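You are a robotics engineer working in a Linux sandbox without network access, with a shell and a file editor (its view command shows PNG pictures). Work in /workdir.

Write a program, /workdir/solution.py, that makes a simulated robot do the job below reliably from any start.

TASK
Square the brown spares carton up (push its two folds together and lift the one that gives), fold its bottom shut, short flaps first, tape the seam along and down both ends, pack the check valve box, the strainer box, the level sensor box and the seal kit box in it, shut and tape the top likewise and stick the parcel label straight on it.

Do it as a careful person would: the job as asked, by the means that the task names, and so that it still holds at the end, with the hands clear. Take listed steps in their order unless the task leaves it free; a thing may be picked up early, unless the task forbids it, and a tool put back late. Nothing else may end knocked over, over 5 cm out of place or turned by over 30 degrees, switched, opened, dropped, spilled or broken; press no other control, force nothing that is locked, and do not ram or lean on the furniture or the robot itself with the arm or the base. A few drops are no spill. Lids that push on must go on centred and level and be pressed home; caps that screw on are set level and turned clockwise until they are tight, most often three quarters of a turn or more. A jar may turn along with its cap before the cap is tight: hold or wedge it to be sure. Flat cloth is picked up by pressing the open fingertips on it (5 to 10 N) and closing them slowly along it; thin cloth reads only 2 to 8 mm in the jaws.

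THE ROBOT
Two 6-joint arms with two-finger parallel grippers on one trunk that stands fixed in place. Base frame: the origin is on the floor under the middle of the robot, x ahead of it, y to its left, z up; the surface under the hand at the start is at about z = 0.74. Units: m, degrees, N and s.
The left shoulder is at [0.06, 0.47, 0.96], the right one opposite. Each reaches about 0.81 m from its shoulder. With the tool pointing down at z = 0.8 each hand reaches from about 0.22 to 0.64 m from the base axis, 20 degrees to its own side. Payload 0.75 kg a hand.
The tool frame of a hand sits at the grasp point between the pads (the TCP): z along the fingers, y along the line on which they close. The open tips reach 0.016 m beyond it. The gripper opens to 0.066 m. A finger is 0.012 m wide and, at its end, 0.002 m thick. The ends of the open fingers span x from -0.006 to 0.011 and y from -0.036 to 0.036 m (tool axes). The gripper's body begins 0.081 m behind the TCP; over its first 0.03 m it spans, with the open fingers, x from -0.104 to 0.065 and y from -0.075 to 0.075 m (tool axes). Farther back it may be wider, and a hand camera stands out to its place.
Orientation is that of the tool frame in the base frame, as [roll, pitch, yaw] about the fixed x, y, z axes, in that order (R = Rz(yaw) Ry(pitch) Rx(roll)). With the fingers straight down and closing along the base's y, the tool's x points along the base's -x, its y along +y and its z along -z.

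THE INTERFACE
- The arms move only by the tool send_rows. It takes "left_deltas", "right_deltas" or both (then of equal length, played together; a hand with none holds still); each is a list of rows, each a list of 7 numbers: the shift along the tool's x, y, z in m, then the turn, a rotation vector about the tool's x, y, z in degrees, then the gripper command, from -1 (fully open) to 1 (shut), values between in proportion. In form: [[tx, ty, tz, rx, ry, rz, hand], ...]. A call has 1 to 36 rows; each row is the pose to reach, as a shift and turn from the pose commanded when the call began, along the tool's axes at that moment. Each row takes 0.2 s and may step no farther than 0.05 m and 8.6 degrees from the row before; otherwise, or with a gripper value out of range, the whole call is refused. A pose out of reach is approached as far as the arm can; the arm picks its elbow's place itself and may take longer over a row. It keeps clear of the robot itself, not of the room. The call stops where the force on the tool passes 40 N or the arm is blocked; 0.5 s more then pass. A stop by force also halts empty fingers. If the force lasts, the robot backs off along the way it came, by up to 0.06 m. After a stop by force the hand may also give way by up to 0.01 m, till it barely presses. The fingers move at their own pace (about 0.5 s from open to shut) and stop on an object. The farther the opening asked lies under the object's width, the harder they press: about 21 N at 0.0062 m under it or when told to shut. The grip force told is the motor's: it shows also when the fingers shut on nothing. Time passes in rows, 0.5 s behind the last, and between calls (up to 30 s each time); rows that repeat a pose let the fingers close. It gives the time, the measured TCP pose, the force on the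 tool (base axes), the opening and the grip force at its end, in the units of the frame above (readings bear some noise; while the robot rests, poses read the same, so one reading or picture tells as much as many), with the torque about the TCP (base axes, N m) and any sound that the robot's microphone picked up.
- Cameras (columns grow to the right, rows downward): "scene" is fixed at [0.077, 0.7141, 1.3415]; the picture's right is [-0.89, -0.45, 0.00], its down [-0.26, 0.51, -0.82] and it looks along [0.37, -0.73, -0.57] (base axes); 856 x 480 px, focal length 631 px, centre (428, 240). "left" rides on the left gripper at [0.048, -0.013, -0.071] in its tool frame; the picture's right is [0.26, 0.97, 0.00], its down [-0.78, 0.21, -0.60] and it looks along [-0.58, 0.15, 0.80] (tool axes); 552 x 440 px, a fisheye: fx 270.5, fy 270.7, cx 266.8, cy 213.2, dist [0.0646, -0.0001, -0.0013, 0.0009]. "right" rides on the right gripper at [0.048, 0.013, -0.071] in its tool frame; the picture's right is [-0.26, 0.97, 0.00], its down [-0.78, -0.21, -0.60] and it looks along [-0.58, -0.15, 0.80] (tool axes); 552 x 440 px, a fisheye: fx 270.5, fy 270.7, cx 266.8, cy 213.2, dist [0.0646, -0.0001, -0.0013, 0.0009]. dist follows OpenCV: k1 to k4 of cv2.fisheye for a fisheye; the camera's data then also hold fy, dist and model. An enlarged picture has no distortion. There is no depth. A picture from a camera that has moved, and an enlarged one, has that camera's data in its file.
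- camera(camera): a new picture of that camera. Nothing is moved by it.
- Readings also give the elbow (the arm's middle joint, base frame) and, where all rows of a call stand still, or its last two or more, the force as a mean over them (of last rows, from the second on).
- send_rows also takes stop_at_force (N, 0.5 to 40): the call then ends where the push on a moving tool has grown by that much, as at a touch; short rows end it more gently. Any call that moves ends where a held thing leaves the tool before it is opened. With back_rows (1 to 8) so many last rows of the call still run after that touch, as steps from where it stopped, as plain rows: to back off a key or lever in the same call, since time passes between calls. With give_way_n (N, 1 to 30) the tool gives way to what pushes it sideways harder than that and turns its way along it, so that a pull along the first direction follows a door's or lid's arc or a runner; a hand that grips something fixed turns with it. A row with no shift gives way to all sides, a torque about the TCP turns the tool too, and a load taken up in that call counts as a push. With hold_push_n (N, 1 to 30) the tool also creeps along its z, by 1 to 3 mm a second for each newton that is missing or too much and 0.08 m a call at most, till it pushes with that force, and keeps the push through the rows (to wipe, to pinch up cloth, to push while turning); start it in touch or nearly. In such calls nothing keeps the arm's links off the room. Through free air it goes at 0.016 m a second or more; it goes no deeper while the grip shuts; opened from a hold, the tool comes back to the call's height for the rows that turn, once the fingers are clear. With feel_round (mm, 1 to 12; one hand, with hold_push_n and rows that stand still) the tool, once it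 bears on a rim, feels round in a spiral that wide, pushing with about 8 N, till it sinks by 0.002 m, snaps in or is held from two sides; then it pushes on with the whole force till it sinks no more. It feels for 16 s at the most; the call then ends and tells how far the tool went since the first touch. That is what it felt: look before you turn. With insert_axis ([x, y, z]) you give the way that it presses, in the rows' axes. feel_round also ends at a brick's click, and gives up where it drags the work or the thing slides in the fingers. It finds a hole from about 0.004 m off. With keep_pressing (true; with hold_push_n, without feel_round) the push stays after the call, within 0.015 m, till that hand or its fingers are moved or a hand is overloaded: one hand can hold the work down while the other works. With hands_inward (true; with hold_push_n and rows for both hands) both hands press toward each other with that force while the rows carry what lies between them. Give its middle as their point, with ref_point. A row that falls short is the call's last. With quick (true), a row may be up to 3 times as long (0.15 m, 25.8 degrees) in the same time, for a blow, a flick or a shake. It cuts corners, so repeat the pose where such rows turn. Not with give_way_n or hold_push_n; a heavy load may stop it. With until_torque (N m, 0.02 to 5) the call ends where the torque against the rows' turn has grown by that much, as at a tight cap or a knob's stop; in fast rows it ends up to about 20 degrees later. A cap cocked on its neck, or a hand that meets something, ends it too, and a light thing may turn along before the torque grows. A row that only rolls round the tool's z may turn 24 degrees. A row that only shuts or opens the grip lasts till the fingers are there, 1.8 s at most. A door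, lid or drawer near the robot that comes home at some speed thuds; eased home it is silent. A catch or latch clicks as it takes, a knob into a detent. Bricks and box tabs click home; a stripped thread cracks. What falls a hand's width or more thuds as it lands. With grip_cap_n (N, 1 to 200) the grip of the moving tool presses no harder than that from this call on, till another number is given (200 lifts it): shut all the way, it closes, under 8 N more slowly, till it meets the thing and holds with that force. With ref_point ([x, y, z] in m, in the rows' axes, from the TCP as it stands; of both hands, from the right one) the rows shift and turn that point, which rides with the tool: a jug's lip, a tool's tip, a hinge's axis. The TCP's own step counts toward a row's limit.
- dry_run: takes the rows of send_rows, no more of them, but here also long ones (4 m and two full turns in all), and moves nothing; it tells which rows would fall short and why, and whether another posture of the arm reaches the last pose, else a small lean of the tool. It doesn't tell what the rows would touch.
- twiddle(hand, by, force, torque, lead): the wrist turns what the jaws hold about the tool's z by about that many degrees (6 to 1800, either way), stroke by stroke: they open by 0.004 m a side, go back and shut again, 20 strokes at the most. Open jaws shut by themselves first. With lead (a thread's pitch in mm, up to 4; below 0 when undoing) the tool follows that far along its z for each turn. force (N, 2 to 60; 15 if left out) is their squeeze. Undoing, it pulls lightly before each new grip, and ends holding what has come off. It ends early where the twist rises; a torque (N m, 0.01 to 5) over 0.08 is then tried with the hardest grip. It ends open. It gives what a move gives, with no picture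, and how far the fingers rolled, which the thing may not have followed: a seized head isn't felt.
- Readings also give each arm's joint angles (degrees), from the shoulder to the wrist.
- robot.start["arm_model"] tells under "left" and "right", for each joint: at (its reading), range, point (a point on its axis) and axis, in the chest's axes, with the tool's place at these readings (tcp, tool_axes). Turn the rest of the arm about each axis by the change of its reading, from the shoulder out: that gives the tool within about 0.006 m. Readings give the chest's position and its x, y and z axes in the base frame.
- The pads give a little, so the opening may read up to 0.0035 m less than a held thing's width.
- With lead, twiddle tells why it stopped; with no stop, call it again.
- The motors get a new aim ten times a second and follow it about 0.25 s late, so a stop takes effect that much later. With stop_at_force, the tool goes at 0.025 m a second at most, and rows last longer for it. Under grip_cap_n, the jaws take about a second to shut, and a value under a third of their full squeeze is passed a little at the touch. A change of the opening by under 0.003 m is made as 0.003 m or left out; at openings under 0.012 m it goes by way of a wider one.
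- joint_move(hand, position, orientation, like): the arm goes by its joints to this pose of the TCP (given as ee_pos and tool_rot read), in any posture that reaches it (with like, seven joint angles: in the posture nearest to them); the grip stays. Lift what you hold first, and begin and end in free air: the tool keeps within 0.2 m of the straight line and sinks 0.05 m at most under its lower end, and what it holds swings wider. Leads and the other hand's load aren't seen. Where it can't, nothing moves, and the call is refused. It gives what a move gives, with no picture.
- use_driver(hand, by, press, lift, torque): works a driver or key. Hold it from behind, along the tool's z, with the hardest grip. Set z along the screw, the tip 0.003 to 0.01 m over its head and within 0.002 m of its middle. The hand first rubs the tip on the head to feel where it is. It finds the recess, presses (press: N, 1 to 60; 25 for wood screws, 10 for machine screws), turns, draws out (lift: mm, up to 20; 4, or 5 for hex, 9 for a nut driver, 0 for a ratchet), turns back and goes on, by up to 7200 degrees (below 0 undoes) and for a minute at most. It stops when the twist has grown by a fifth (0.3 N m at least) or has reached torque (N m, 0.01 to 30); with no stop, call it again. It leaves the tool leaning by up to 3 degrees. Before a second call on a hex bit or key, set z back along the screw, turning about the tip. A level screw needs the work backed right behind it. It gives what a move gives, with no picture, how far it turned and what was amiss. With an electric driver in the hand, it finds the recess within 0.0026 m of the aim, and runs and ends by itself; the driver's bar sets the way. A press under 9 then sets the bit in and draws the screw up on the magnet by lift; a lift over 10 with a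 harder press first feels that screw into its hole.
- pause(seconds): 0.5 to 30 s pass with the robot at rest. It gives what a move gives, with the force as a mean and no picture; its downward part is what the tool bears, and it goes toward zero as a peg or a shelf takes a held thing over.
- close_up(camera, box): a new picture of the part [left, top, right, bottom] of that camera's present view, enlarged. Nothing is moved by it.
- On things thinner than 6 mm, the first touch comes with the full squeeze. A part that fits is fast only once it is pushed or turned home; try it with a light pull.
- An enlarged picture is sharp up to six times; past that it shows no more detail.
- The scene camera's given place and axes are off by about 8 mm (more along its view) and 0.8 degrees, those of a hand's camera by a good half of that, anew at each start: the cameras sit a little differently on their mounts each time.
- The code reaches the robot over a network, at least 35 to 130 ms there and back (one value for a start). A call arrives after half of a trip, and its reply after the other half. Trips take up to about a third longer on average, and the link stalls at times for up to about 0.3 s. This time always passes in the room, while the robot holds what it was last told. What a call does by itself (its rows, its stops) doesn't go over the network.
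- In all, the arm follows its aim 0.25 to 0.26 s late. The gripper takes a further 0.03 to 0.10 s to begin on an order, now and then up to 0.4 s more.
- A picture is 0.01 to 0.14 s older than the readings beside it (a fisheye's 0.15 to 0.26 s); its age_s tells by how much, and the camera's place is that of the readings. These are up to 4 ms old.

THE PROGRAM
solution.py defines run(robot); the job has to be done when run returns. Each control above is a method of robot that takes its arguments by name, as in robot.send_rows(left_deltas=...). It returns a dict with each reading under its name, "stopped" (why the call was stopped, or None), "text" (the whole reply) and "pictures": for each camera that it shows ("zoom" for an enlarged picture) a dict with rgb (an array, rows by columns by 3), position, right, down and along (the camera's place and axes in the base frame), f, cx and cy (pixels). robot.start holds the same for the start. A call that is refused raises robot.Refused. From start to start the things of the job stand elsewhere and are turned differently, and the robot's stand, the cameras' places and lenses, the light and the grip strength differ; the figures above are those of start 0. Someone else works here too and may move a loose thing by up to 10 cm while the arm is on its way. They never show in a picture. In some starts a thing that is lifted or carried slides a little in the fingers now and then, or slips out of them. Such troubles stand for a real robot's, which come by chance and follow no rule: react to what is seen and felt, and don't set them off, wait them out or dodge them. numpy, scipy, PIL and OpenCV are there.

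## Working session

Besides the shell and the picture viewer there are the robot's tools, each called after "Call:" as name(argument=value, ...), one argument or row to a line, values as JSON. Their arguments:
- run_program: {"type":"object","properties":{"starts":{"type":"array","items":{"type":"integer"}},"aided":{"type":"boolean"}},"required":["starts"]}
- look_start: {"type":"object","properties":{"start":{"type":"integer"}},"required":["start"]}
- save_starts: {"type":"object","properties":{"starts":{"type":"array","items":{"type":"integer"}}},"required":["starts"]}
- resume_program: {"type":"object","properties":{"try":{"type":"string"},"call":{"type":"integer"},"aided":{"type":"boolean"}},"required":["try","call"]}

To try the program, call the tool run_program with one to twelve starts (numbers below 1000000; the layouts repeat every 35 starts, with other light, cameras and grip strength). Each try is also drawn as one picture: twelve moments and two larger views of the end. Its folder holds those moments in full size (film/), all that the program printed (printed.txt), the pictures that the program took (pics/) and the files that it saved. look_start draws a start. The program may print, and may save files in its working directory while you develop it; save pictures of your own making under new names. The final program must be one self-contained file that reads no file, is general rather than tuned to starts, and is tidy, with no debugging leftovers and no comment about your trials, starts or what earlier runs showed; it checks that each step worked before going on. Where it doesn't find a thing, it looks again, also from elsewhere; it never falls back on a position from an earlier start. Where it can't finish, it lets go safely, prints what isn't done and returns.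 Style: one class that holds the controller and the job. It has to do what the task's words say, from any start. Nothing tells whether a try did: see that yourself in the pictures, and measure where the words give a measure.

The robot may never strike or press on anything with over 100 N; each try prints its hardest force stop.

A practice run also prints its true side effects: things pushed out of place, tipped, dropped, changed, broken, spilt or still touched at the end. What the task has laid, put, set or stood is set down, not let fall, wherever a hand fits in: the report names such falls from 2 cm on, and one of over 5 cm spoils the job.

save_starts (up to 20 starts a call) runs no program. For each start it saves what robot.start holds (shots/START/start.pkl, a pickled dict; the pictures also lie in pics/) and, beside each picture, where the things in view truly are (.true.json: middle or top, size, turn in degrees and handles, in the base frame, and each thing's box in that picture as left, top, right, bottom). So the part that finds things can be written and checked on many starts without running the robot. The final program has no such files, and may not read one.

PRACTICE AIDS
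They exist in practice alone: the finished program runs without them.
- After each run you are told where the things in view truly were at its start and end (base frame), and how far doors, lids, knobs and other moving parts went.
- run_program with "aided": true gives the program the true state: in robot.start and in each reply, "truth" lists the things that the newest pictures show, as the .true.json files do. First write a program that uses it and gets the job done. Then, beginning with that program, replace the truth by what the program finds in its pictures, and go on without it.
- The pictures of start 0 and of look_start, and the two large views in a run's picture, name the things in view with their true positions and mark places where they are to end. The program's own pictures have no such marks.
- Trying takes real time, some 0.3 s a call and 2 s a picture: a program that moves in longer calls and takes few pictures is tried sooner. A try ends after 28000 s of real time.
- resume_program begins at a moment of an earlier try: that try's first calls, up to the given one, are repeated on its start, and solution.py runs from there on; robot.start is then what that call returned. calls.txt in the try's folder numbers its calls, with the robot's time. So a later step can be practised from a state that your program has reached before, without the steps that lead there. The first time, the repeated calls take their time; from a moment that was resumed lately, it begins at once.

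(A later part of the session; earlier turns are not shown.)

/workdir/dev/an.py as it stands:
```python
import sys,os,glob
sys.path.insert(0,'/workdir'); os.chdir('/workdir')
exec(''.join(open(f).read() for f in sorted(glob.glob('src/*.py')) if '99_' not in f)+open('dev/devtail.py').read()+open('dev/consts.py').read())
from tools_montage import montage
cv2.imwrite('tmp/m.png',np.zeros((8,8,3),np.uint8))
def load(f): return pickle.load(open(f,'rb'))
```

```bash
cd /workdir && cat src/10_vision.py dev/mock.py
```

```text
# ----------------------------------------------------------------- pictures

# The span of each colour's tints, taken against those of the table: (lowest, highest).
PALETTE = {
    "table": ((-0.03, -0.05, -0.2), (0.08, 0.04, 0.12)),
    "card": ((0.42, 0.08, -0.25), (0.49, 0.17, 0.2)),
    "tape": ((0.55, 0.45, -0.25), (0.68, 0.68, 0.12)),
    "blue": ((-0.3, -0.64, -0.25), (-0.1, -0.48, 0.08)),
    "handle": ((-0.3, -0.64, -0.25), (-0.1, -0.48, 0.08)),
    "white": ((0.22, -0.22, 0.14), (0.28, -0.12, 0.4)),
    "dark": ((0.13, -0.3, -0.55), (0.27, -0.12, 0.03)),
    "green": ((-0.03, -0.04, -0.3), (0.08, 0.08, 0.08)),
    "navy": ((0.02, -0.5, -0.35), (0.14, -0.33, 0.1)),
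    "cream": ((0.32, 0.08, 0.1), (0.38, 0.18, 0.26)),
    "orange": ((0.58, 0.12, -0.26), (0.78, 0.34, 0.15)),
    "yellow": ((0.33, 0.4, -0.26), (0.42, 0.58, 0.18)),
}
SPANS = np.float32(list(PALETTE.values()))
COLOUR = {name: number for number, name in enumerate(PALETTE)}

# The outline of a fingertip as the hand's camera sees it, from the face of its pad.
FINGER = np.array([(14.8, 12.8, -12), (9.1, 0.4, 16), (-0.8, 0.3, 16), (-12.8, 3.4, -20)]) / 1000


def camera_pose(picture):
    axes = np.column_stack([picture["right"], picture["down"], picture["along"]])
    return pose(picture["position"], Rotation.from_matrix(axes).as_matrix())


def project(view, points):
    local = carry(inv(view["pose"]), points)
    out = np.hypot(local[..., 0], local[..., 1]) + 1e-12
    angle = np.arctan2(out, local[..., 2])
    scale = angle * np.polyval(view["bend"], angle ** 2) / out
    return local[..., :2] * scale[..., None] * view["focal"] + view["centre"]


def rays(view, pixels):
    flat = (np.asarray(pixels, float) - view["centre"]) / view["focal"]
    angle = out = np.linalg.norm(flat, axis=-1, keepdims=True) + 1e-12
    for _ in range(8):
        angle = out / np.polyval(view["bend"], angle ** 2)
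    return np.concatenate([flat * np.sin(angle) / out, np.cos(angle)], -1) @ view["pose"][:3, :3].T


def tints_of(rgb):
    """Red over green, green over blue and brightness of each pixel, all as logarithms."""
    logs = np.log(cv2.GaussianBlur(rgb.astype(np.float32), (0, 0), 0.8) + 6)
    return logs @ np.float32([[1, 0, 0.1], [-1, 1, 0.1], [0, -1, 0.1]])


def tints_at(view, pixels):
    """The tints at rows of pixels; not a number where the picture does not show the room."""
    return cv2.remap(view["shown"], pixels.astype(np.float32), None, cv2.INTER_LINEAR, borderValue=(np.nan,) * 3)


def likeness(tints, colours):
    span = SPANS[colours]
    off = tints - np.clip(tints, span[..., 0, :], span[..., 1, :])
    return np.exp(-(off ** 2).sum(-1) / 0.01)


def colours_along(parts, eye, directions):
    """The colour of the first part that each ray meets."""
    frames, halves = np.array([part[0] for part in parts]), np.array([part[1] for part in parts])[:, None]
    eyes = np.einsum("mij,mi->mj", frames[:, :3, :3], eye - frames[:, :3, 3])[:, None]
    steps = directions @ frames[:, :3, :3] + 1e-12
    first, last = (-halves - eyes) / steps, (halves - eyes) / steps
    near, far = np.minimum(first, last).max(2), np.maximum(first, last).min(2)
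    near[(near > far) | (far < 0)] = np.inf
    return np.array([COLOUR[part[2]] for part in parts])[near.argmin(0)] * np.isfinite(near.min(0))


def between(half, spacing):
    count = round(2 * half / spacing)
    return (np.arange(count) + 0.5) / max(count, 1) * 2 - 1


def rims(parts, spacing):
    """Points on the parts' edges, as the part's number, the place in it (-1 to 1) and the edge's direction."""
    found = [(number, *np.roll((along, a, b), axis), *frame[:3, axis])
             for number, (frame, half, _) in enumerate(parts) for axis in range(3)
             for along in between(half[axis], spacing) for a in (-1, 1) for b in (-1, 1)]
    found = np.array(found)
    return found[:, 0].astype(int), found[:, 1:4], found[:, 4:]


def points_of(parts, numbers, places):
    frames, halves = np.array([part[0] for part in parts])[numbers], np.array([part[1] for part in parts])[numbers]
    return np.einsum("nij,nj->ni", frames[:, :3, :3], places * halves) + frames[:, :3, 3]


def skin(parts, spacing):
    """Points on the parts' outer faces, with their normals and colours."""
    found = [(number, *np.roll((side, a, b), axis), *frame[:3, axis] * side)
             for number, (frame, half, _) in enumerate(parts) for axis in range(3) for side in (-1, 1)
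             for a in between(half[axis - 2], spacing) for b in between(half[axis - 1], spacing)]
    found = np.array(found)
    numbers, normals = found[:, 0].astype(int), found[:, 4:]
    points = points_of(parts, numbers, found[:, 1:4])
    outer = distances([(inv(frame), half) for frame, half, _ in parts], points + 1e-4 * normals).min(0) > 0
    outer = np.flatnonzero(outer & (normals[:, 2] > -0.9))
    outer = outer[np.unique(np.round(np.hstack([points / spacing, normals])[outer]), axis=0, return_index=True)[1]]
    return points[outer], normals[outer], np.array([COLOUR[part[2]] for part in parts])[numbers[outer]]


def crossings(view, points, directions):
    """Where edge points lie in a picture, and the picture's direction across each edge."""
    spots = project(view, points)
    return spots, unit(project(view, points + 0.001 * directions) - spots + 1e-9)[:, ::-1] * (1, -1)


def edges_near(view, spots, across, sides, reach):
    """Looks across each spot for a step between two colours.

    Gives the steps' pixels, which spots were in sight, and at which of them a step was found.
    """
    offsets = np.arange(-reach - 3, reach + 3.1, 0.5)
    line = tints_at(view, spots[:, None] + across[:, None] * offsets[:, None])
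    slope = np.linalg.norm(gaussian_filter1d(line, 1.5, axis=1, order=1), axis=2)[:, 6:-6]
    before, after = line[:, :-12], line[:, 12:]
    gate = 1
    for own, other, colour, beyond in ((before, after, *sides.T[..., None]), (after, before, *sides.T[::-1, :, None])):
        gate = gate * np.where(colour > 0, likeness(own, colour), 1 - 0.9 * likeness(own, beyond))
    score = np.nan_to_num(slope * gate) * np.exp(-0.5 * (offsets[6:-6] / reach) ** 2)
    rows, best = np.arange(len(spots)), np.clip(score.argmax(1), 1, score.shape[1] - 2)
    low, peak, high = (np.nan_to_num(slope[rows, best + step]) for step in (-1, 0, 1))
    offset = offsets[6 + best] + np.clip(0.25 * (high - low) / np.maximum(2 * peak - low - high, 1e-6), -0.7, 0.7)
    return spots + across * offset[:, None], np.isfinite(slope[:, 2 * reach]), score[rows, best] > 0.012


def match_edges(parts, view, reach):
    """Pairs the edges that parts should show with steps in a picture.

    Gives the paired points (part numbers and places), their pixels, the directions across, and the number in sight.
    """
    eye = view["pose"][:3, 3]
    numbers, places, directions = rims(parts, max(0.004, 0.025 * np.linalg.norm(parts[0][0][:3, 3] - eye)))
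    spots, across = crossings(view, points_of(parts, numbers, places), directions)
    seen = np.array([colours_along(parts, eye, rays(view, spots + across * off)) for off in (-3.5, -0.1, 0.1, 3.5)])
    shown = (seen[0] == seen[1]) & (seen[2] == seen[3]) & (seen[0] != seen[3])
    shown[shown.argmax()] = True
    pixels, sighted, found = edges_near(view, spots[shown], across[shown], seen[::3, shown].T, reach)
    found &= sighted
    return numbers[shown][found], places[shown][found], pixels[found], across[shown][found], sighted.sum()


def edge_misses(parts, view, match):
    numbers, places, pixels, across, _ = match
    return ((project(view, points_of(parts, numbers, places)) - pixels) * across).sum(1)


def finger_outline(opening, side):
    return (FINGER + (0, opening / 2, 0)) * (1, side, 1)


def match_fingers(view, reach):
    """Pairs the fingertips' edges with steps in a picture: points in the tool frame, pixels, directions across."""
    points, directions = [], []
    for side in (-1, 1):
        corners = finger_outline(view["opening"], side)[::side]
        for a, b, count in zip(corners, corners[1:], (6, 3, 6)):
            points += list(np.linspace(a, b, count + 2)[1:-1])
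            directions += [unit(b - a)] * count
    points, own = np.array(points), {**view, "pose": view["mount"], "shown": view["tints"]}
    spots, across = crossings(own, points, np.array(directions))
    pixels, _, found = edges_near(own, spots, across, np.tile((0, COLOUR["dark"]), (len(points), 1)), reach)
    return points[found], pixels[found], across[found]


def placed(frame, parts):
    return [(frame @ own, half, colour) for own, half, colour in parts]


def cover(faces, frame, views, shifts=((0, 0, 0),)):
    """How well the pictures show each of a thing's colours on its faces (0 to 1), for each shift of its frame."""
    points, normals, colours = faces
    points, normals = carry(frame, points) + np.asarray(shifts)[:, None], normals @ frame[:3, :3].T
    groups, gain, sighted, most = colours[:, None] == np.unique(colours), 0, 0, 1e-6
    for view in views:
        facing = np.maximum((unit(view["pose"][:3, 3] - points) * normals).sum(2), 0)
        like = likeness(tints_at(view, project(view, points)), colours)
        gain, sighted = gain + np.nan_to_num(like * facing) @ groups, sighted + (np.isfinite(like) * facing) @ groups
        most = np.maximum(most, facing @ groups)
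    shares = np.maximum((gain + 0.05 * most) / (sighted + 0.15 * most), 0.02)
    return np.exp(np.average(np.log(shares), 1, most ** 0.4))


def search(parts, height, views, area, yaws, step):
    """The likeliest places (x, y, yaw) of a thing; area holds the points of the table to try."""
    tops = area + UP * (TABLE + height + max(frame[2, 3] + half[2] for frame, half, _ in parts))
    area = area[np.any([likeness(tints_at(view, project(view, tops[None]))[0], 0) < 0.5 for view in views], 0)]
    if not len(area):
        return []
    faces = skin(parts, step * 1.3)
    scores = np.array([cover(faces, on_table(0, 0, yaw, height), views, area) for yaw in yaws])
    found = []
    for _ in range(3):
        turned, at = np.unravel_index(scores.argmax(), scores.shape)
        found.append((*area[at, :2], yaws[turned]))
        scores[np.ix_(np.abs(wrap(yaws - yaws[turned])) < 40, np.linalg.norm(area - area[at], axis=1) < 3 * step)] = 0
    return found


def grid(low, high, step):
    return np.array([(x, y, 0) for x in np.arange(low[0], high[0], step) for y in np.arange(low[1], high[1], step)])


def solve(misses, change, scale):
    """Makes the misses (pixels) small, heeding those far beyond the scale little, with as small a change as will do.

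    Gives the change, the misses that remain and how uncertain each part of the change still is.
    """
    miss, prior = misses(change), 6 * np.eye(len(change))
    slope = np.column_stack([misses(change + 1e-3 * step) - miss for step in np.eye(len(change))]) / 1e-3
    for wider in (4, 2, 1, 1):
        weighted = slope.T / (1 + (miss / (scale * wider)) ** 2)
        change = change - np.linalg.solve(weighted @ slope + prior, weighted @ miss + prior @ change)
        miss = misses(change)
    return change, miss, np.sqrt(np.diag(np.linalg.inv(weighted @ slope + prior) @ prior))


def fit(shape, values, leeway, views, reaches=(12, 6, 3)):
    """Adjusts the values of shape(*values) till its edges lie on those in the pictures.

    Gives the values, the share of the edges in sight that were met, and how uncertain each value still is.
    """
    first, leeway = np.asarray(values, float), np.asarray(leeway, float)
    change = np.zeros(len(first))

    def misses(change):
        parts = shape(*first + change * leeway)
        return np.concatenate([edge_misses(parts, view, match) for view, match in zip(views, matches)])

    for reach in reaches:
        matches = [match_edges(shape(*first + change * leeway), view, reach) for view in views]
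        change, miss, doubt = solve(misses, change, max(1, reach / 5))
    return first + change * leeway, (np.abs(miss) < 2).sum() / (sum(match[-1] for match in matches) + 5), doubt * leeway


# ------------------------------------------------- what the things look like

def part(colour, low, high, frame=pose()):
    """A coloured block between two corners that are given in mm."""
    low, high = np.asarray(low) / 1000, np.asarray(high) / 1000
    return frame @ pose((low + high) / 2), (high - low) / 2, colour


def flat_shape():
    return [part("card", (-108, -123.5, 0.5), (108, 123.5, 3)), part("card", (-258, -123.5, 9.5), (-42, 123.5, 12.5)),
            part("card", (-42, -119, 6), (108, 119, 8)), part("card", (-258, -119, 4), (-108, 119, 6.5)),
            part("card", (-42, -48, 1), (111, 48, 7)), part("card", (-261, -48, 6), (-42, 48, 12.5))]


def tube_shape(angle):
    """The carton lying on its front wall, with its ends raised by an angle."""
    wall = partial(part, "card", (-108, -123.5, 0), (108, 123.5, 3))
    end = partial(part, "card", (-1.5, -119, 0), (1.5, 119, 150))
    return [wall(), wall(pose((-WIDE * cos(angle), 0, WIDE * sin(angle)))),
            *(end(pose((x, 0, 0.0015), ry(angle - 90))) for x in (-0.1115, 0.1115))]


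def standing_shape(shut, shear, near, far, short):
    """The carton on end, with the long and short flaps at its upper end folded in by these angles."""
    parts = []
    for s, angle in ((1, near), (-1, far)):
        side = pose((s * 0.075 * sin(shear), s * 0.075 * cos(shear), shut - 0.002))
        end = pose((s * 0.1115, 0, shut - 0.005), rz(-shear))
        parts += [part("card", (-111, -1.5, 3 - 1000 * shut), (111, 1.5, 0), side),
                  part("card", (-108, -1.5, 0), (108, 1.5, 75), side @ pose(matrix=rx(s * angle))),
                  part("card", (-1.5, -75, 6 - 1000 * shut), (1.5, 75, 0), end),
                  part("card", (-1.5, -71, 0), (1.5, 71, 73), end @ pose(matrix=ry(-s * short)))]
    return parts


def box_shape(name):
    half = np.array(BOXES[name]) * 500
    x, y, z = half
    body, *prints = {"check valve": ["green", ("white", -24, -14.5, 20, 14.5), ("cream", 25, -y, 31, y)],
                     "strainer": ["orange"],
                     "level sensor": ["navy", ("dark", -x, -y, -5, y)],
                     "seal kit": ["yellow", ("white", -26, -20.5, 26, -7), ("orange", -17, 2, 17, 9)]}[name]
    return [part(body, -half, half)] + [part(colour, (a, b, z), (c, d, z + 0.2)) for colour, a, b, c, d in prints]


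def disc(colour, radius, low, high, frame):
    return [part(colour, (-radius, -radius * 0.2, low), (radius, radius * 0.2, high), frame @ pose(matrix=rz(angle)))
            for angle in np.arange(0, 180, 22.5)]


def gun_shape():
    hub = pose((0.037, 0.0095, 0))
    return [part("handle", (-153, -26.5, -16), (-34, -7.5, 16)), *disc("tape", 52.5, -24, 24, hub),
            *disc("blue", 37, 24, 24.5, hub)]


def label_shape():
    return [part("white", (-57, -38, 0), (57, 38, 0.2))]


def feeder_shape():
    """In the frame of the label on it."""
    return label_shape() + [part("dark", (-84, -59, -75), (22, 59, -2.5))]


def leaflet_shape():
    """Its lower part, and the bare table round its foot, which tells it from the wall."""
    board = pose(matrix=ry(-63))
    return [part("white", (0, -210, -1), (90, 210, 0), board), part("table", (-50, -260, -1), (0, 260, 0)),
            part("table", (0, 210, -1), (90, 260, 0), board), part("table", (0, -260, -1), (90, -210, 0), board)]


# For each thing: its shape, the height of its frame over the table and the step of a search for it.
MODELS = {"carton": (flat_shape, 0, 0.025), "leaflet": (leaflet_shape, 0, 0.025),
          "label": (feeder_shape, LABEL_HEIGHT, 0.018), "gun": (gun_shape, GUN_HEIGHT, 0.014),
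          **{name: (partial(box_shape, name), size[2] / 2, 0.009) for name, size in BOXES.items()}}
FORM_LEEWAY = {tube_shape: (12,), standing_shape: (0.0001, 3, 6, 6, 5)}
BULK = {"gun": GUN_OUTLINE, "leaflet": np.array([(0, -0.215, 0), (0.2, 0.215, 0.265)])}
# offline kinematic stand-in: python3 dev/mock.py START...   (runs solution.py in tmp/mock)
import sys,os,pickle,glob,json,runpy,signal,numpy as np,traceback
os.environ['MOCKRUN']='1'
from scipy.spatial.transform import Rotation
os.chdir('/workdir'); S=runpy.run_path('solution.py'); g=S['run'].__globals__; forward,inverse,pose,turn,inv=[g[k] for k in 'forward inverse pose turn inv'.split()]
class Refused(Exception): pass
class Mock:
    Refused=Refused
    def __init__(s,k):
        st=pickle.load(open(f'/workdir/shots/{k}/start.pkl','rb')); s.pics={c:st[c] for c in('scene','left','right')} if 'scene' in st else st['pictures']
        tr={}
        for f in glob.glob(f'/workdir/shots/{k}/**/*.true.json',recursive=True):
            d=json.load(open(f)); d=d if isinstance(d,list) else d['things']
            for t in d: tr[t['name']]=t
        tr.setdefault('blue tape gun',dict(name='blue tape gun',centre={22:[.611,-.48,.769],14:[.493,-.593,.769]}.get(k,[.52,-.5,.769]),yaw={22:28}.get(k,12),tilt=0))
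        G=json.load(open('/workdir/tmp/guns.json')) if os.path.exists('/workdir/tmp/guns.json') else {}
        for n,t in G.get(str(k),{}).items():
            if n=='edge': s.edge=t
            else: tr[n]=t
        tr.setdefault('carton leaflet',dict(name='carton leaflet',centre=[.8,-.18,.87],yaw=-90)); s.edge=getattr(s,'edge',.22)
        s.truth=list(tr.values()); s.r={k:v for k,v in st.items() if k not in s.pics}; s.t=0; s.rows=0
        s.q={h:np.delete(np.array(st[h+'_joint angles'],float),2) for h in('left','right')}; s.cmd={h:forward(h,s.q[h]) for h in s.q}; s.o={h:.066 for h in s.q}
        if g.get('STATE'):
            import zlib,base64; d=pickle.loads(zlib.decompress(base64.b64decode(g['STATE']))); s.cmd=dict(d['command']); s.truth=d.get('truth') or s.truth
            s.q={h:np.delete(np.array(d['reading'][h+'_joint angles'],float),2) for h in s.q}
        s.start=s.rep(pictures=s.pics,truth=s.truth)
    def rep(s,**kw):
        r=dict(s.r); r.update(stopped=None,time_s=s.t,text='')
        for h,q in s.q.items():
            T=forward(h,q); r[h+'_ee_pos']=T[:3,3].tolist(); r[h+'_tool_rot']=Rotation.from_matrix(T[:3,:3]).as_euler('xyz',degrees=True).tolist(); r[h+'_joint angles']=np.insert(q,2,0).tolist(); r[h+'_opening']=s.o[h]
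        r.update(kw); return r
    def send_rows(s,left_deltas=None,right_deltas=None,**kw):
        for h,rows in(('left',left_deltas),('right',right_deltas)):
            if not rows: continue
            assert 1<=len(rows)<=36; base=prev=s.cmd[h]
            for r in rows:
                T=base@pose(r[:3],turn(r[3:6])); d=inv(prev)@T
                if np.linalg.norm(d[:3,3])>.05 or np.linalg.norm(g['turn_of'](d))>8.6: raise Refused(f'row too long {h}')
                q=inverse(h,T,s.q[h],0)
                if q is None: print('  mock: unreachable',h,T[:3,3].round(3))
                else: s.q[h]=q
                prev=T; s.o[h]=(1-r[6])*.033
                if r[6]>.99: s.o[h]=max(s.o[h],s.want(h))
            s.cmd[h]=prev; n=len(rows)
        s.t+=.2*n+.6; return s.rep(heard='rip') if sys._getframe(6).f_code.co_name=='bite' else s.rep()
    def want(s,h):
        f=sys._getframe(1)
        while f:
            if f.f_code.co_name=='take_box': return g['BOXES'][f.f_locals['name']][1]-.002
            if f.f_code.co_name=='take_gun': return .017
            f=f.f_back
        return 0
    def joint_move(s,hand,position,orientation,like=None):
        T=pose(position,Rotation.from_euler('xyz',orientation,degrees=True).as_matrix()); s.q[hand]=inverse(hand,T,np.delete(np.array(like),2),0); s.cmd[hand]=T; s.t+=1; return s.rep()
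    def camera(s,camera): return s.rep(pictures={camera:s.pics[camera]},truth=s.truth)
    def close_up(s,camera,box): return s.rep(pictures={'zoom':s.pics[camera]},truth=s.truth)
    def pause(s,seconds): s.t+=seconds; return s.rep()
D='tmp/mock'+os.environ.get('M',''); os.makedirs(D,exist_ok=True); os.chdir(D)
for k in map(int,sys.argv[1:]):
    m=Mock(k); g['log']('START',k)
    try: S['run'](m); print(k,'ok t=%.0f'%m.t,flush=True)
    except Exception: print(k,'FAILED',repr(sys.exc_info()[1]),[f'{f.name}{f.lineno}' for f in traceback.extract_tb(sys.exc_info()[2])][3:],flush=True)
```

```bash
cd /workdir && cat dev/x5.py; cat tmp/guns.json | head -c 3000; echo
```

```text
WATCH[:]=['gun','tape']
ROLLER=vec(.1415,-.0505,0)
def gun_at(P,s,lean):
    u=-UP*cos(lean)-s*sin(lean); w=np.cross(UP,s)
    return tool_at(P,np.column_stack([u,np.cross(w,u),w]),ROLLER)
def gun(c,p,sd,flip):
    c.swing(PARK,inverse('right',pose((.42,-.55,1.0),aim(vec(-.3,0,-1),vec(-1,0,0)))),rest=1); c.snap('g',cam='right')
    t=thing(c.truth,'blue tape gun'); G=pose((*t['centre'][:2],.769),rz(t['yaw'])); u,v=G[:3,0],G[:3,1]
    R=aim(u*cos(p)-UP*sin(p),u if flip else -u); T=pose(carry(G,(-.052,-.017,-.006)),R)
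    c.swing(right=inverse('right',shifted(T,(0,0,.09))),rest=1); c.settle('right')
    c.glide(right=T,step=.01,rest=1); c.settle('right'); c.jaws('right',0); c.show('shut','right'); c.snap('shut',cam='right')
    grip=inv(G)@c.where('right')
    c.load['right']=(.4,carry(inv(grip),(.02,0,0)))
    def regrip(tag):
        nonlocal grip
        G1=gun_truth(c,c.where('right')@inv(grip)); new=inv(G1)@c.where('right'); log(tag,'roller',carry(G1,ROLLER).round(3),'grip',new[:3,3].round(3),turn_of(new@inv(grip)).round(1)); return new
    c.glide(right=shifted(T,(0,0,.2)),step=.015,rest=2); c.snap('lift',cam='right'); grip=regrip('lift')
    t=thing(c.truth0,'brown spares carton'); M=carry(pose((*t['centre'][:2],TABLE),rz(t['yaw'])),(.08,0.0,0)); s=vec(cos(sd),sin(sd),0)
    at=lambda d,z,l: gun_at(M+s*d+UP*(z+.012+.011),s,l)@grip
    c.swing(right=inverse('right',at(-.1,.08,-10),c.goal['right']),rest=1); c.settle('right'); c.snap('hang',cam='right'); grip=regrip('hang')
    c.swing(left=inverse('left',tool_at(M+(vec(-0.1,.3,.15) if flip else vec(-.06,.24,.13)),aim(vec(0.4 if flip else .35,-1,-.5),-UP))),rest=1)
    def both(tag):
        c.show(tag,'right'); peek(c,tag,M,110); regrip(tag); c.snap(tag,cam='left')
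    both('ready'); c.mark('ready')
    c.glide(right=at(-.1,-.008,-10),step=.008,rest=1); both('press')
    c.glide(right=at(-.04,-.008,-10),step=.006,rest=1); both('p1')
    c.glide(right=at(.04,-.008,-10),step=.006,rest=1); both('p2')
    c.glide(right=at(.04,-.005,-36),twist=3,rest=1); both('l36')
    c.glide(right=at(.1,.03,-36),step=.004,rest=1); both('pull')
    c.glide(right=at(.1,.07,-70),step=.004,twist=2,rest=1); both('l70')
    c.glide(right=at(.12,.07,-70),step=.004,rest=1); both('pull')
    c.glide(right=at(.12,.12,-30),step=.008,rest=1); both('up')
    log([t for t in c.truth if 'carton' not in t['name'] and 'box' not in t['name']])
def square(c):
    t=thing(c.truth0,'brown spares carton'); C=pose((*t['centre'][:2],TABLE),rz(t['yaw'])); ex,ey=C[:3,0],C[:3,1]; mid=carry(C,(.0,0,.08))
    def chisel(hand,x,z,a,y=0,off=None):
        s=SIDE[hand]; R=aim(s*ex*sin(a)-UP*cos(a),-ey)
        return tool_at(carry(C,(x,y,z)),R,(0,(np.sign(R[:,1]@(s*ex+UP)))*(.002*(a<80) if off is None else off),.016))
    L=lambda x,z,a=42: chisel('left',x,z,a); R=lambda x,z,a=40: chisel('right',x,z,a,0,-.033)
    arc=lambda a,r=.143,t=40: R(.11+r*cos(a),.0035+r*sin(a),t)
    c.swing(inverse('left',L(-.135,.12)),inverse('right',R(.285,.12)),grips={'left':1,'right':-1})
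    c.glide(L(-.13,.02),R(.28,.02),rest=1); c.settle('left','right')
    c.glide(L(-.122,.0025),R(.272,.009),step=.006,rest=1); c.settle('left','right',within=.001); c.show('down')
    c.glide(L(-.107,.0025),R(.25,.009),step=.004,rest=1); c.show('touch')
    c.glide(right=[arc(a,.138) for a in range(4,21,2)],rest=1); c.show('lift'); peek(c,'lift',mid)
    c.glide(right=[arc(a) for a in range(22,61,4)]+[arc(a,.146) for a in range(62,91,4)],rest=1); peek(c,'90',mid,250)
    c.glide(right=[arc(90,.146,3)],rest=1);  c.glide(right=[arc(90,.139,3)],step=.003,rest=1); c.show('press','right'); peek(c,'press',mid,250)
    c.glide(left=[L(-.135,.004),L(-.16,.1,42),L(-.27,.15,42)],step=.015,rest=1); peek(c,'over',mid,250)
    c.mark('top')
    top=lambda a: R(.11+.15*cos(a),.003+.15*sin(a)-.0105*np.clip((150-a)/40,0,1),3)
    A=np.arange(90,146,5); c.glide(right=[top(a) for a in A],step=.01,rest=2); c.show('o','right'); peek(c,'o',mid,250)
    c.glide(right=[top(a) for a in A[::-1]],step=.01,rest=1); peek(c,'b',mid,250)
    c.glide(right=shifted(c.aimed('right'),UP*.04+ex*.02),step=.005,rest=2); peek(c,'rest',mid,250)
    c.call('pause',seconds=10); peek(c,'rest',mid,250)
    c.mark('rest')
    t=thing(c.truth,'brown spares carton'); C=pose((*t['centre'][:2],TABLE),rz(t['yaw'])); ex,ey=C[:3,0],C[:3,1]
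    R=lambda x,z,a=40: chisel('right',x,z,a)
    c.glide([L(-.17,.15,50),L(-.14,.107,55)],[R(.17,.2,45),R(.14,.107,90)],grips={'right':-1},rest=1); c.settle('left','right')
    c.glide(L(-.116,.107,55),R(.116,.107,90),step=.005,rest=1); peek(c,'near',mid,250)
    c.glide(L(-.107,.107,55),R(.106,.107,90),step=.003,rest=1); c.show('squeeze'); peek(c,'squeeze',mid,250)
    c.C=C; c.mark('held')
def turn_up(c):
    C=c.C; ex,ey=C[:3,0],C[:3,1]; mid=carry(C,(.0,0,.14))
    A=pose(carry(C,(0,0,.107)),C[:3,:3]); l0=c.aimed('left'); r0=inv(A)@c.aimed('right')
    def both(dy,z,roll,pitch=0,skew=0):
        B=shifted(A,ey*dy+UP*(z-.107)); tip=pose((.106,0,0))
        return shifted(l0,B[:3,3]-A[:3,3]),B@tip@pose(matrix=ry(-pitch)@rx(-roll))@inv(tip)@r0
    def go(*W,**k): c.glide([w[0] for w in W],[w[1] for w in W],**k)
    go(both(0,.19,0),step=.01,rest=1); c.show('up'); peek(c,'up',mid,250)
    go(both(0.02,.19,45),both(0.03,.19,90),twist=5,rest=1); c.show('rolled'); peek(c,'rolled',mid,250)
    c.mark('air')
    go(both(0.03,.15,90,25),both(0.03,.12,90,25),step=.008,twist=4,rest=1); c.show('set'); peek(c,'set',mid,250)
    c.mark('set')
    c.glide(shifted(c.aimed('left'),-ex*.06),shifted(c.aimed('right'),ex*.06),step=.006,rest=1); peek(c,'free',mid,250)
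    c.call('pause',seconds=10); peek(c,'free',mid,250)
    c.mark('free')
def run(robot):
    c=begin(robot)
    if c.which==14: square(c); turn_up(c)
    else: gun(c,50,68,0)
{"0": {"blue tape gun": {"name": "blue tape gun", "centre": [0.444, -0.491, 0.769], "size": [0.307, 0.125, 0.058], "yaw": 32.0, "tilt": 0, "foot_top_z": [0.74, 0.798], "handles": [[0.374, -0.555, 0.769]]}, "carton leaflet": {"name": "carton leaflet", "centre": [0.731, -0.167, 0.873], "size": [0.42, 0.193, 0.265], "yaw": -93.0, "tilt": 0, "foot_top_z": [0.74, 1.005]}, "parcel label": {"name": "parcel label", "centre": [0.538, 0.152, 0.815], "size": [0.076, 0.114, 0.0], "yaw": -55.0, "tilt": 0, "foot_top_z": [0.814, 0.816]}, "check valve box": {"name": "check valve box", "centre": [0.313, 0.17, 0.757], "size": [0.07, 0.045, 0.035], "yaw": 12.0, "tilt": 0, "foot_top_z": [0.74, 0.775]}, "strainer box": {"name": "strainer box", "centre": [0.3, 0.299, 0.76], "size": [0.06, 0.04, 0.04], "yaw": 171.0, "tilt": 0, "foot_top_z": [0.74, 0.78]}, "level sensor box": {"name": "level sensor box", "centre": [0.412, 0.125, 0.755], "size": [0.08, 0.04, 0.03], "yaw": 141.0, "tilt": 0, "foot_top_z": [0.74, 0.77]}, "seal kit box": {"name": "seal kit box", "centre": [0.465, -0.036, 0.754], "size": [0.055, 0.045, 0.028], "yaw": 97.0, "tilt": 0, "foot_top_z": [0.74, 0.768]}, "edge": 0.19}, "2": {"blue tape gun": {"name": "blue tape gun", "centre": [0.46, -0.481, 0.769], "size": [0.307, 0.125, 0.058], "yaw": 12.0, "tilt": 0, "foot_top_z": [0.74, 0.798], "handles": [[0.372, -0.517, 0.769]]}, "parcel label": {"name": "parcel label", "centre": [0.617, 0.18, 0.815], "size": [0.076, 0.114, 0.0], "yaw": -127.0, "tilt": 0, "foot_top_z": [0.814, 0.816]}, "check valve box": {"name": "check valve box", "centre": [0.332, 0.113, 0.757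], "size": [0.07, 0.045, 0.035], "yaw": 26.0, "tilt": 0, "foot_top_z": [0.74, 0.775]}, "strainer box": {"name": "strainer box", "centre": [0.499, 0.136, 0.76], "size": [0.06, 0.04, 0.04], "yaw": 89.0, "tilt": 0, "foot_top_z": [0.74, 0.78]}, "level sensor box": {"name": "level sensor box", "centre": [0.535, -0.015, 0.755], "size": [0.08, 0.04, 0.03], "yaw": 51.0, "tilt": 0, "foot_top_z": [0.74, 0.77]}, "seal kit box": {"name": "seal kit box", "centre": [0.362, 0.281, 0.754], "size": [0.055, 0.045, 0.028], "yaw": 95.0, "tilt": 0, "foot_top_z": [0.74, 0.768]}, "edge": 0.27}, "4": {"blue tape gun": {"name": "blue tape gun", "centre": [0.463, -0.496, 0.769], "size": [0.307, 0.125, 0.058], "yaw": 10.0, "tilt": 0, "foot_top_z": [0.74, 0.798], "handles": [[0.374, -0.529, 0.769]]}, "carton leaflet": {"name": "carton leaflet", "centre": [0.777, -0.122, 0.873], "size": [0.42, 0.193, 0.265], "yaw": -89.0, "tilt": 0, "foot_top_z": [0.74, 1.005]}, "parcel label": {"name": "parcel label", "centre": [0.577, 0.225, 0.815], "size": [0.076, 0.114, 0.0], "yaw": -81.0, "tilt": 0, "foot_top_z": [0.814, 0.816]}, "check valve box": {"name": "check valve box", "centre": [0.342, -0.011, 0.757], "size": [0.07, 0.045, 0.035], "yaw": 115.0, "tilt": 0, "foot_top_z": [0.74, 0.775]}, "strainer box": {"name": "strainer box", "centre": [0.415, 0.184, 0.76], "size": [0.06, 0.04, 0.04], "y
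```

```bash
cd /workdir && cp -r src old/src_0415 && cat dev/plot_plan.py && grep -n "blocks" src/*.py dev/devtail.py dev/t2.py dev/v0.py | cut -c1-190
```

```text
# top view of layouts: python3 dev/plot_plan.py K...
exec(open('/workdir/dev/an.py').read()); import json
from dev.lay import layout
G=json.load(open('tmp/guns.json'))
def plot(k,extra=()):
    tr={**layout(k),**G.get(str(k),{})}; im=np.full((330,560,3),255,np.uint8); P=lambda p:np.int32(np.column_stack([(0.5-p[:,1])*450,(0.88-p[:,0])*450]))
    def rect(F,a,b,c,d,col,t=1): cv2.polylines(im,[P(carry(F,[(a,b,0),(c,b,0),(c,d,0),(a,d,0)]))],True,col,t)
    for n,(tn,dy) in TN.items():
        if tn not in tr: continue
        t=tr[tn]; F=on_table(*t['centre'][:2],t['yaw']+dy)
        if n=='carton': rect(F,-.26,-.123,.11,.123,(60,120,180))
        elif n=='label': rect(F,-.084,-.059,.022,.059,(0,0,0),2); rect(F,-.057,-.038,.057,.038,(90,90,90))
        elif n=='gun': rect(F,-.153,-.027,-.03,-.007,(255,0,0)); rect(F,-.016,-.043,.09,.062,(0,128,255)); rect(F,.09,-.063,.154,-.03,(0,128,255))
        elif n=='leaflet': rect(F,-.0965,-.21,.0965,.21,(150,150,150))
        else: s=np.array(BOXES[n])/2; rect(F,-s[0],-s[1],s[0],s[1],(0,140,0),2)
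    e=tr.get('edge'); 
    if e: cv2.line(im,*P(np.array([(e,.5),(e,-.8)])).tolist(),(0,0,0))
    for F,a in extra: rect(F,*a,(0,0,255))
    cv2.circle(im,P(SHOULDER['left'][None])[0].tolist(),int(.7*450),(200,200,200)); cv2.putText(im,str(k),(5,20),0,.7,(0,0,0),2); return im
if __name__=='__main__':
    ims=[plot(int(k)) for k in sys.argv[1:]]; ims+=[ims[0]*0]*(-len(ims)%3); cv2.imwrite('tmp/m.png',np.vstack([np.hstack(ims[i:i+3]) for i in range(0,len(ims),3)]))
src/00_geom.py:157:def distances(blocks, points):
src/00_geom.py:159:    frames, halves = np.array([b[0] for b in blocks]), np.array([b[1] for b in blocks])
src/20_motion.py:23:        self.blocks = {"table": block(pose(), (0, -2, 0), (2, 2, TABLE)),
src/20_motion.py:188:        blocks = [value for name, value in self.blocks.items() if name not in without]
src/20_motion.py:189:        space = (distances(blocks, points) - thick).min(1)
src/20_motion.py:244:        blocks = [value for name, value in self.blocks.items() if name not in without]
src/20_motion.py:246:        return strain(path) + max(np.maximum(0.012 + thick - distances(blocks, points), 0).sum()
src/35_find.py:52:        self.blocks[name] = block(frame, corners.min(0), corners.max(0))
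src/35_find.py:83:            others = [self.blocks[other] for other in self.things if other != name and other not in (*BOXES, "gun")]
src/35_find.py:85:            area = area[(distances([self.tabletop], level)[0] < 0) & (distances(others + [self.blocks["stand"]], level).min(0) > 0.008)]
src/35_find.py:97:            middle, half = inv(self.blocks[name][0])[:3, 3], self.blocks[name][1]
src/35_find.py:126:        self.blocks["unknown"] = block(pose(), (0, -1, 0), (1, 1, TABLE + 0.08))
src/35_find.py:127:        self.blocks["far"] = block(pose(), (0.62, -1, 0), (1, 1, 1.05))
src/35_find.py:147:        del self.blocks["unknown"], self.blocks["far"]
src/45_plan.py:4:        return distances([self.blocks[name] for name in names], carry(frame, points)).min()
src/45_plan.py:56:        others = [value for key, value in self.blocks.items() if key not in (name, "table", "stand")]
src/50_carton.py:160:        self.blocks["carton"] = block(goal, (-END, -0.08, 0), (END, 0.08, shut + 0.055))
src/55_boxes.py:36:        del self.blocks[name]
src/60_tape.py:16:        del self.blocks["gun"]
dev/devtail.py:51:                x=strain(np.array(p)); R=np.array([s.room(h,q,('carton','arm'),s.gap[h]) for q in p[::-3]]).min(0); N=[n for n in s.blocks if n!='carton']
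```

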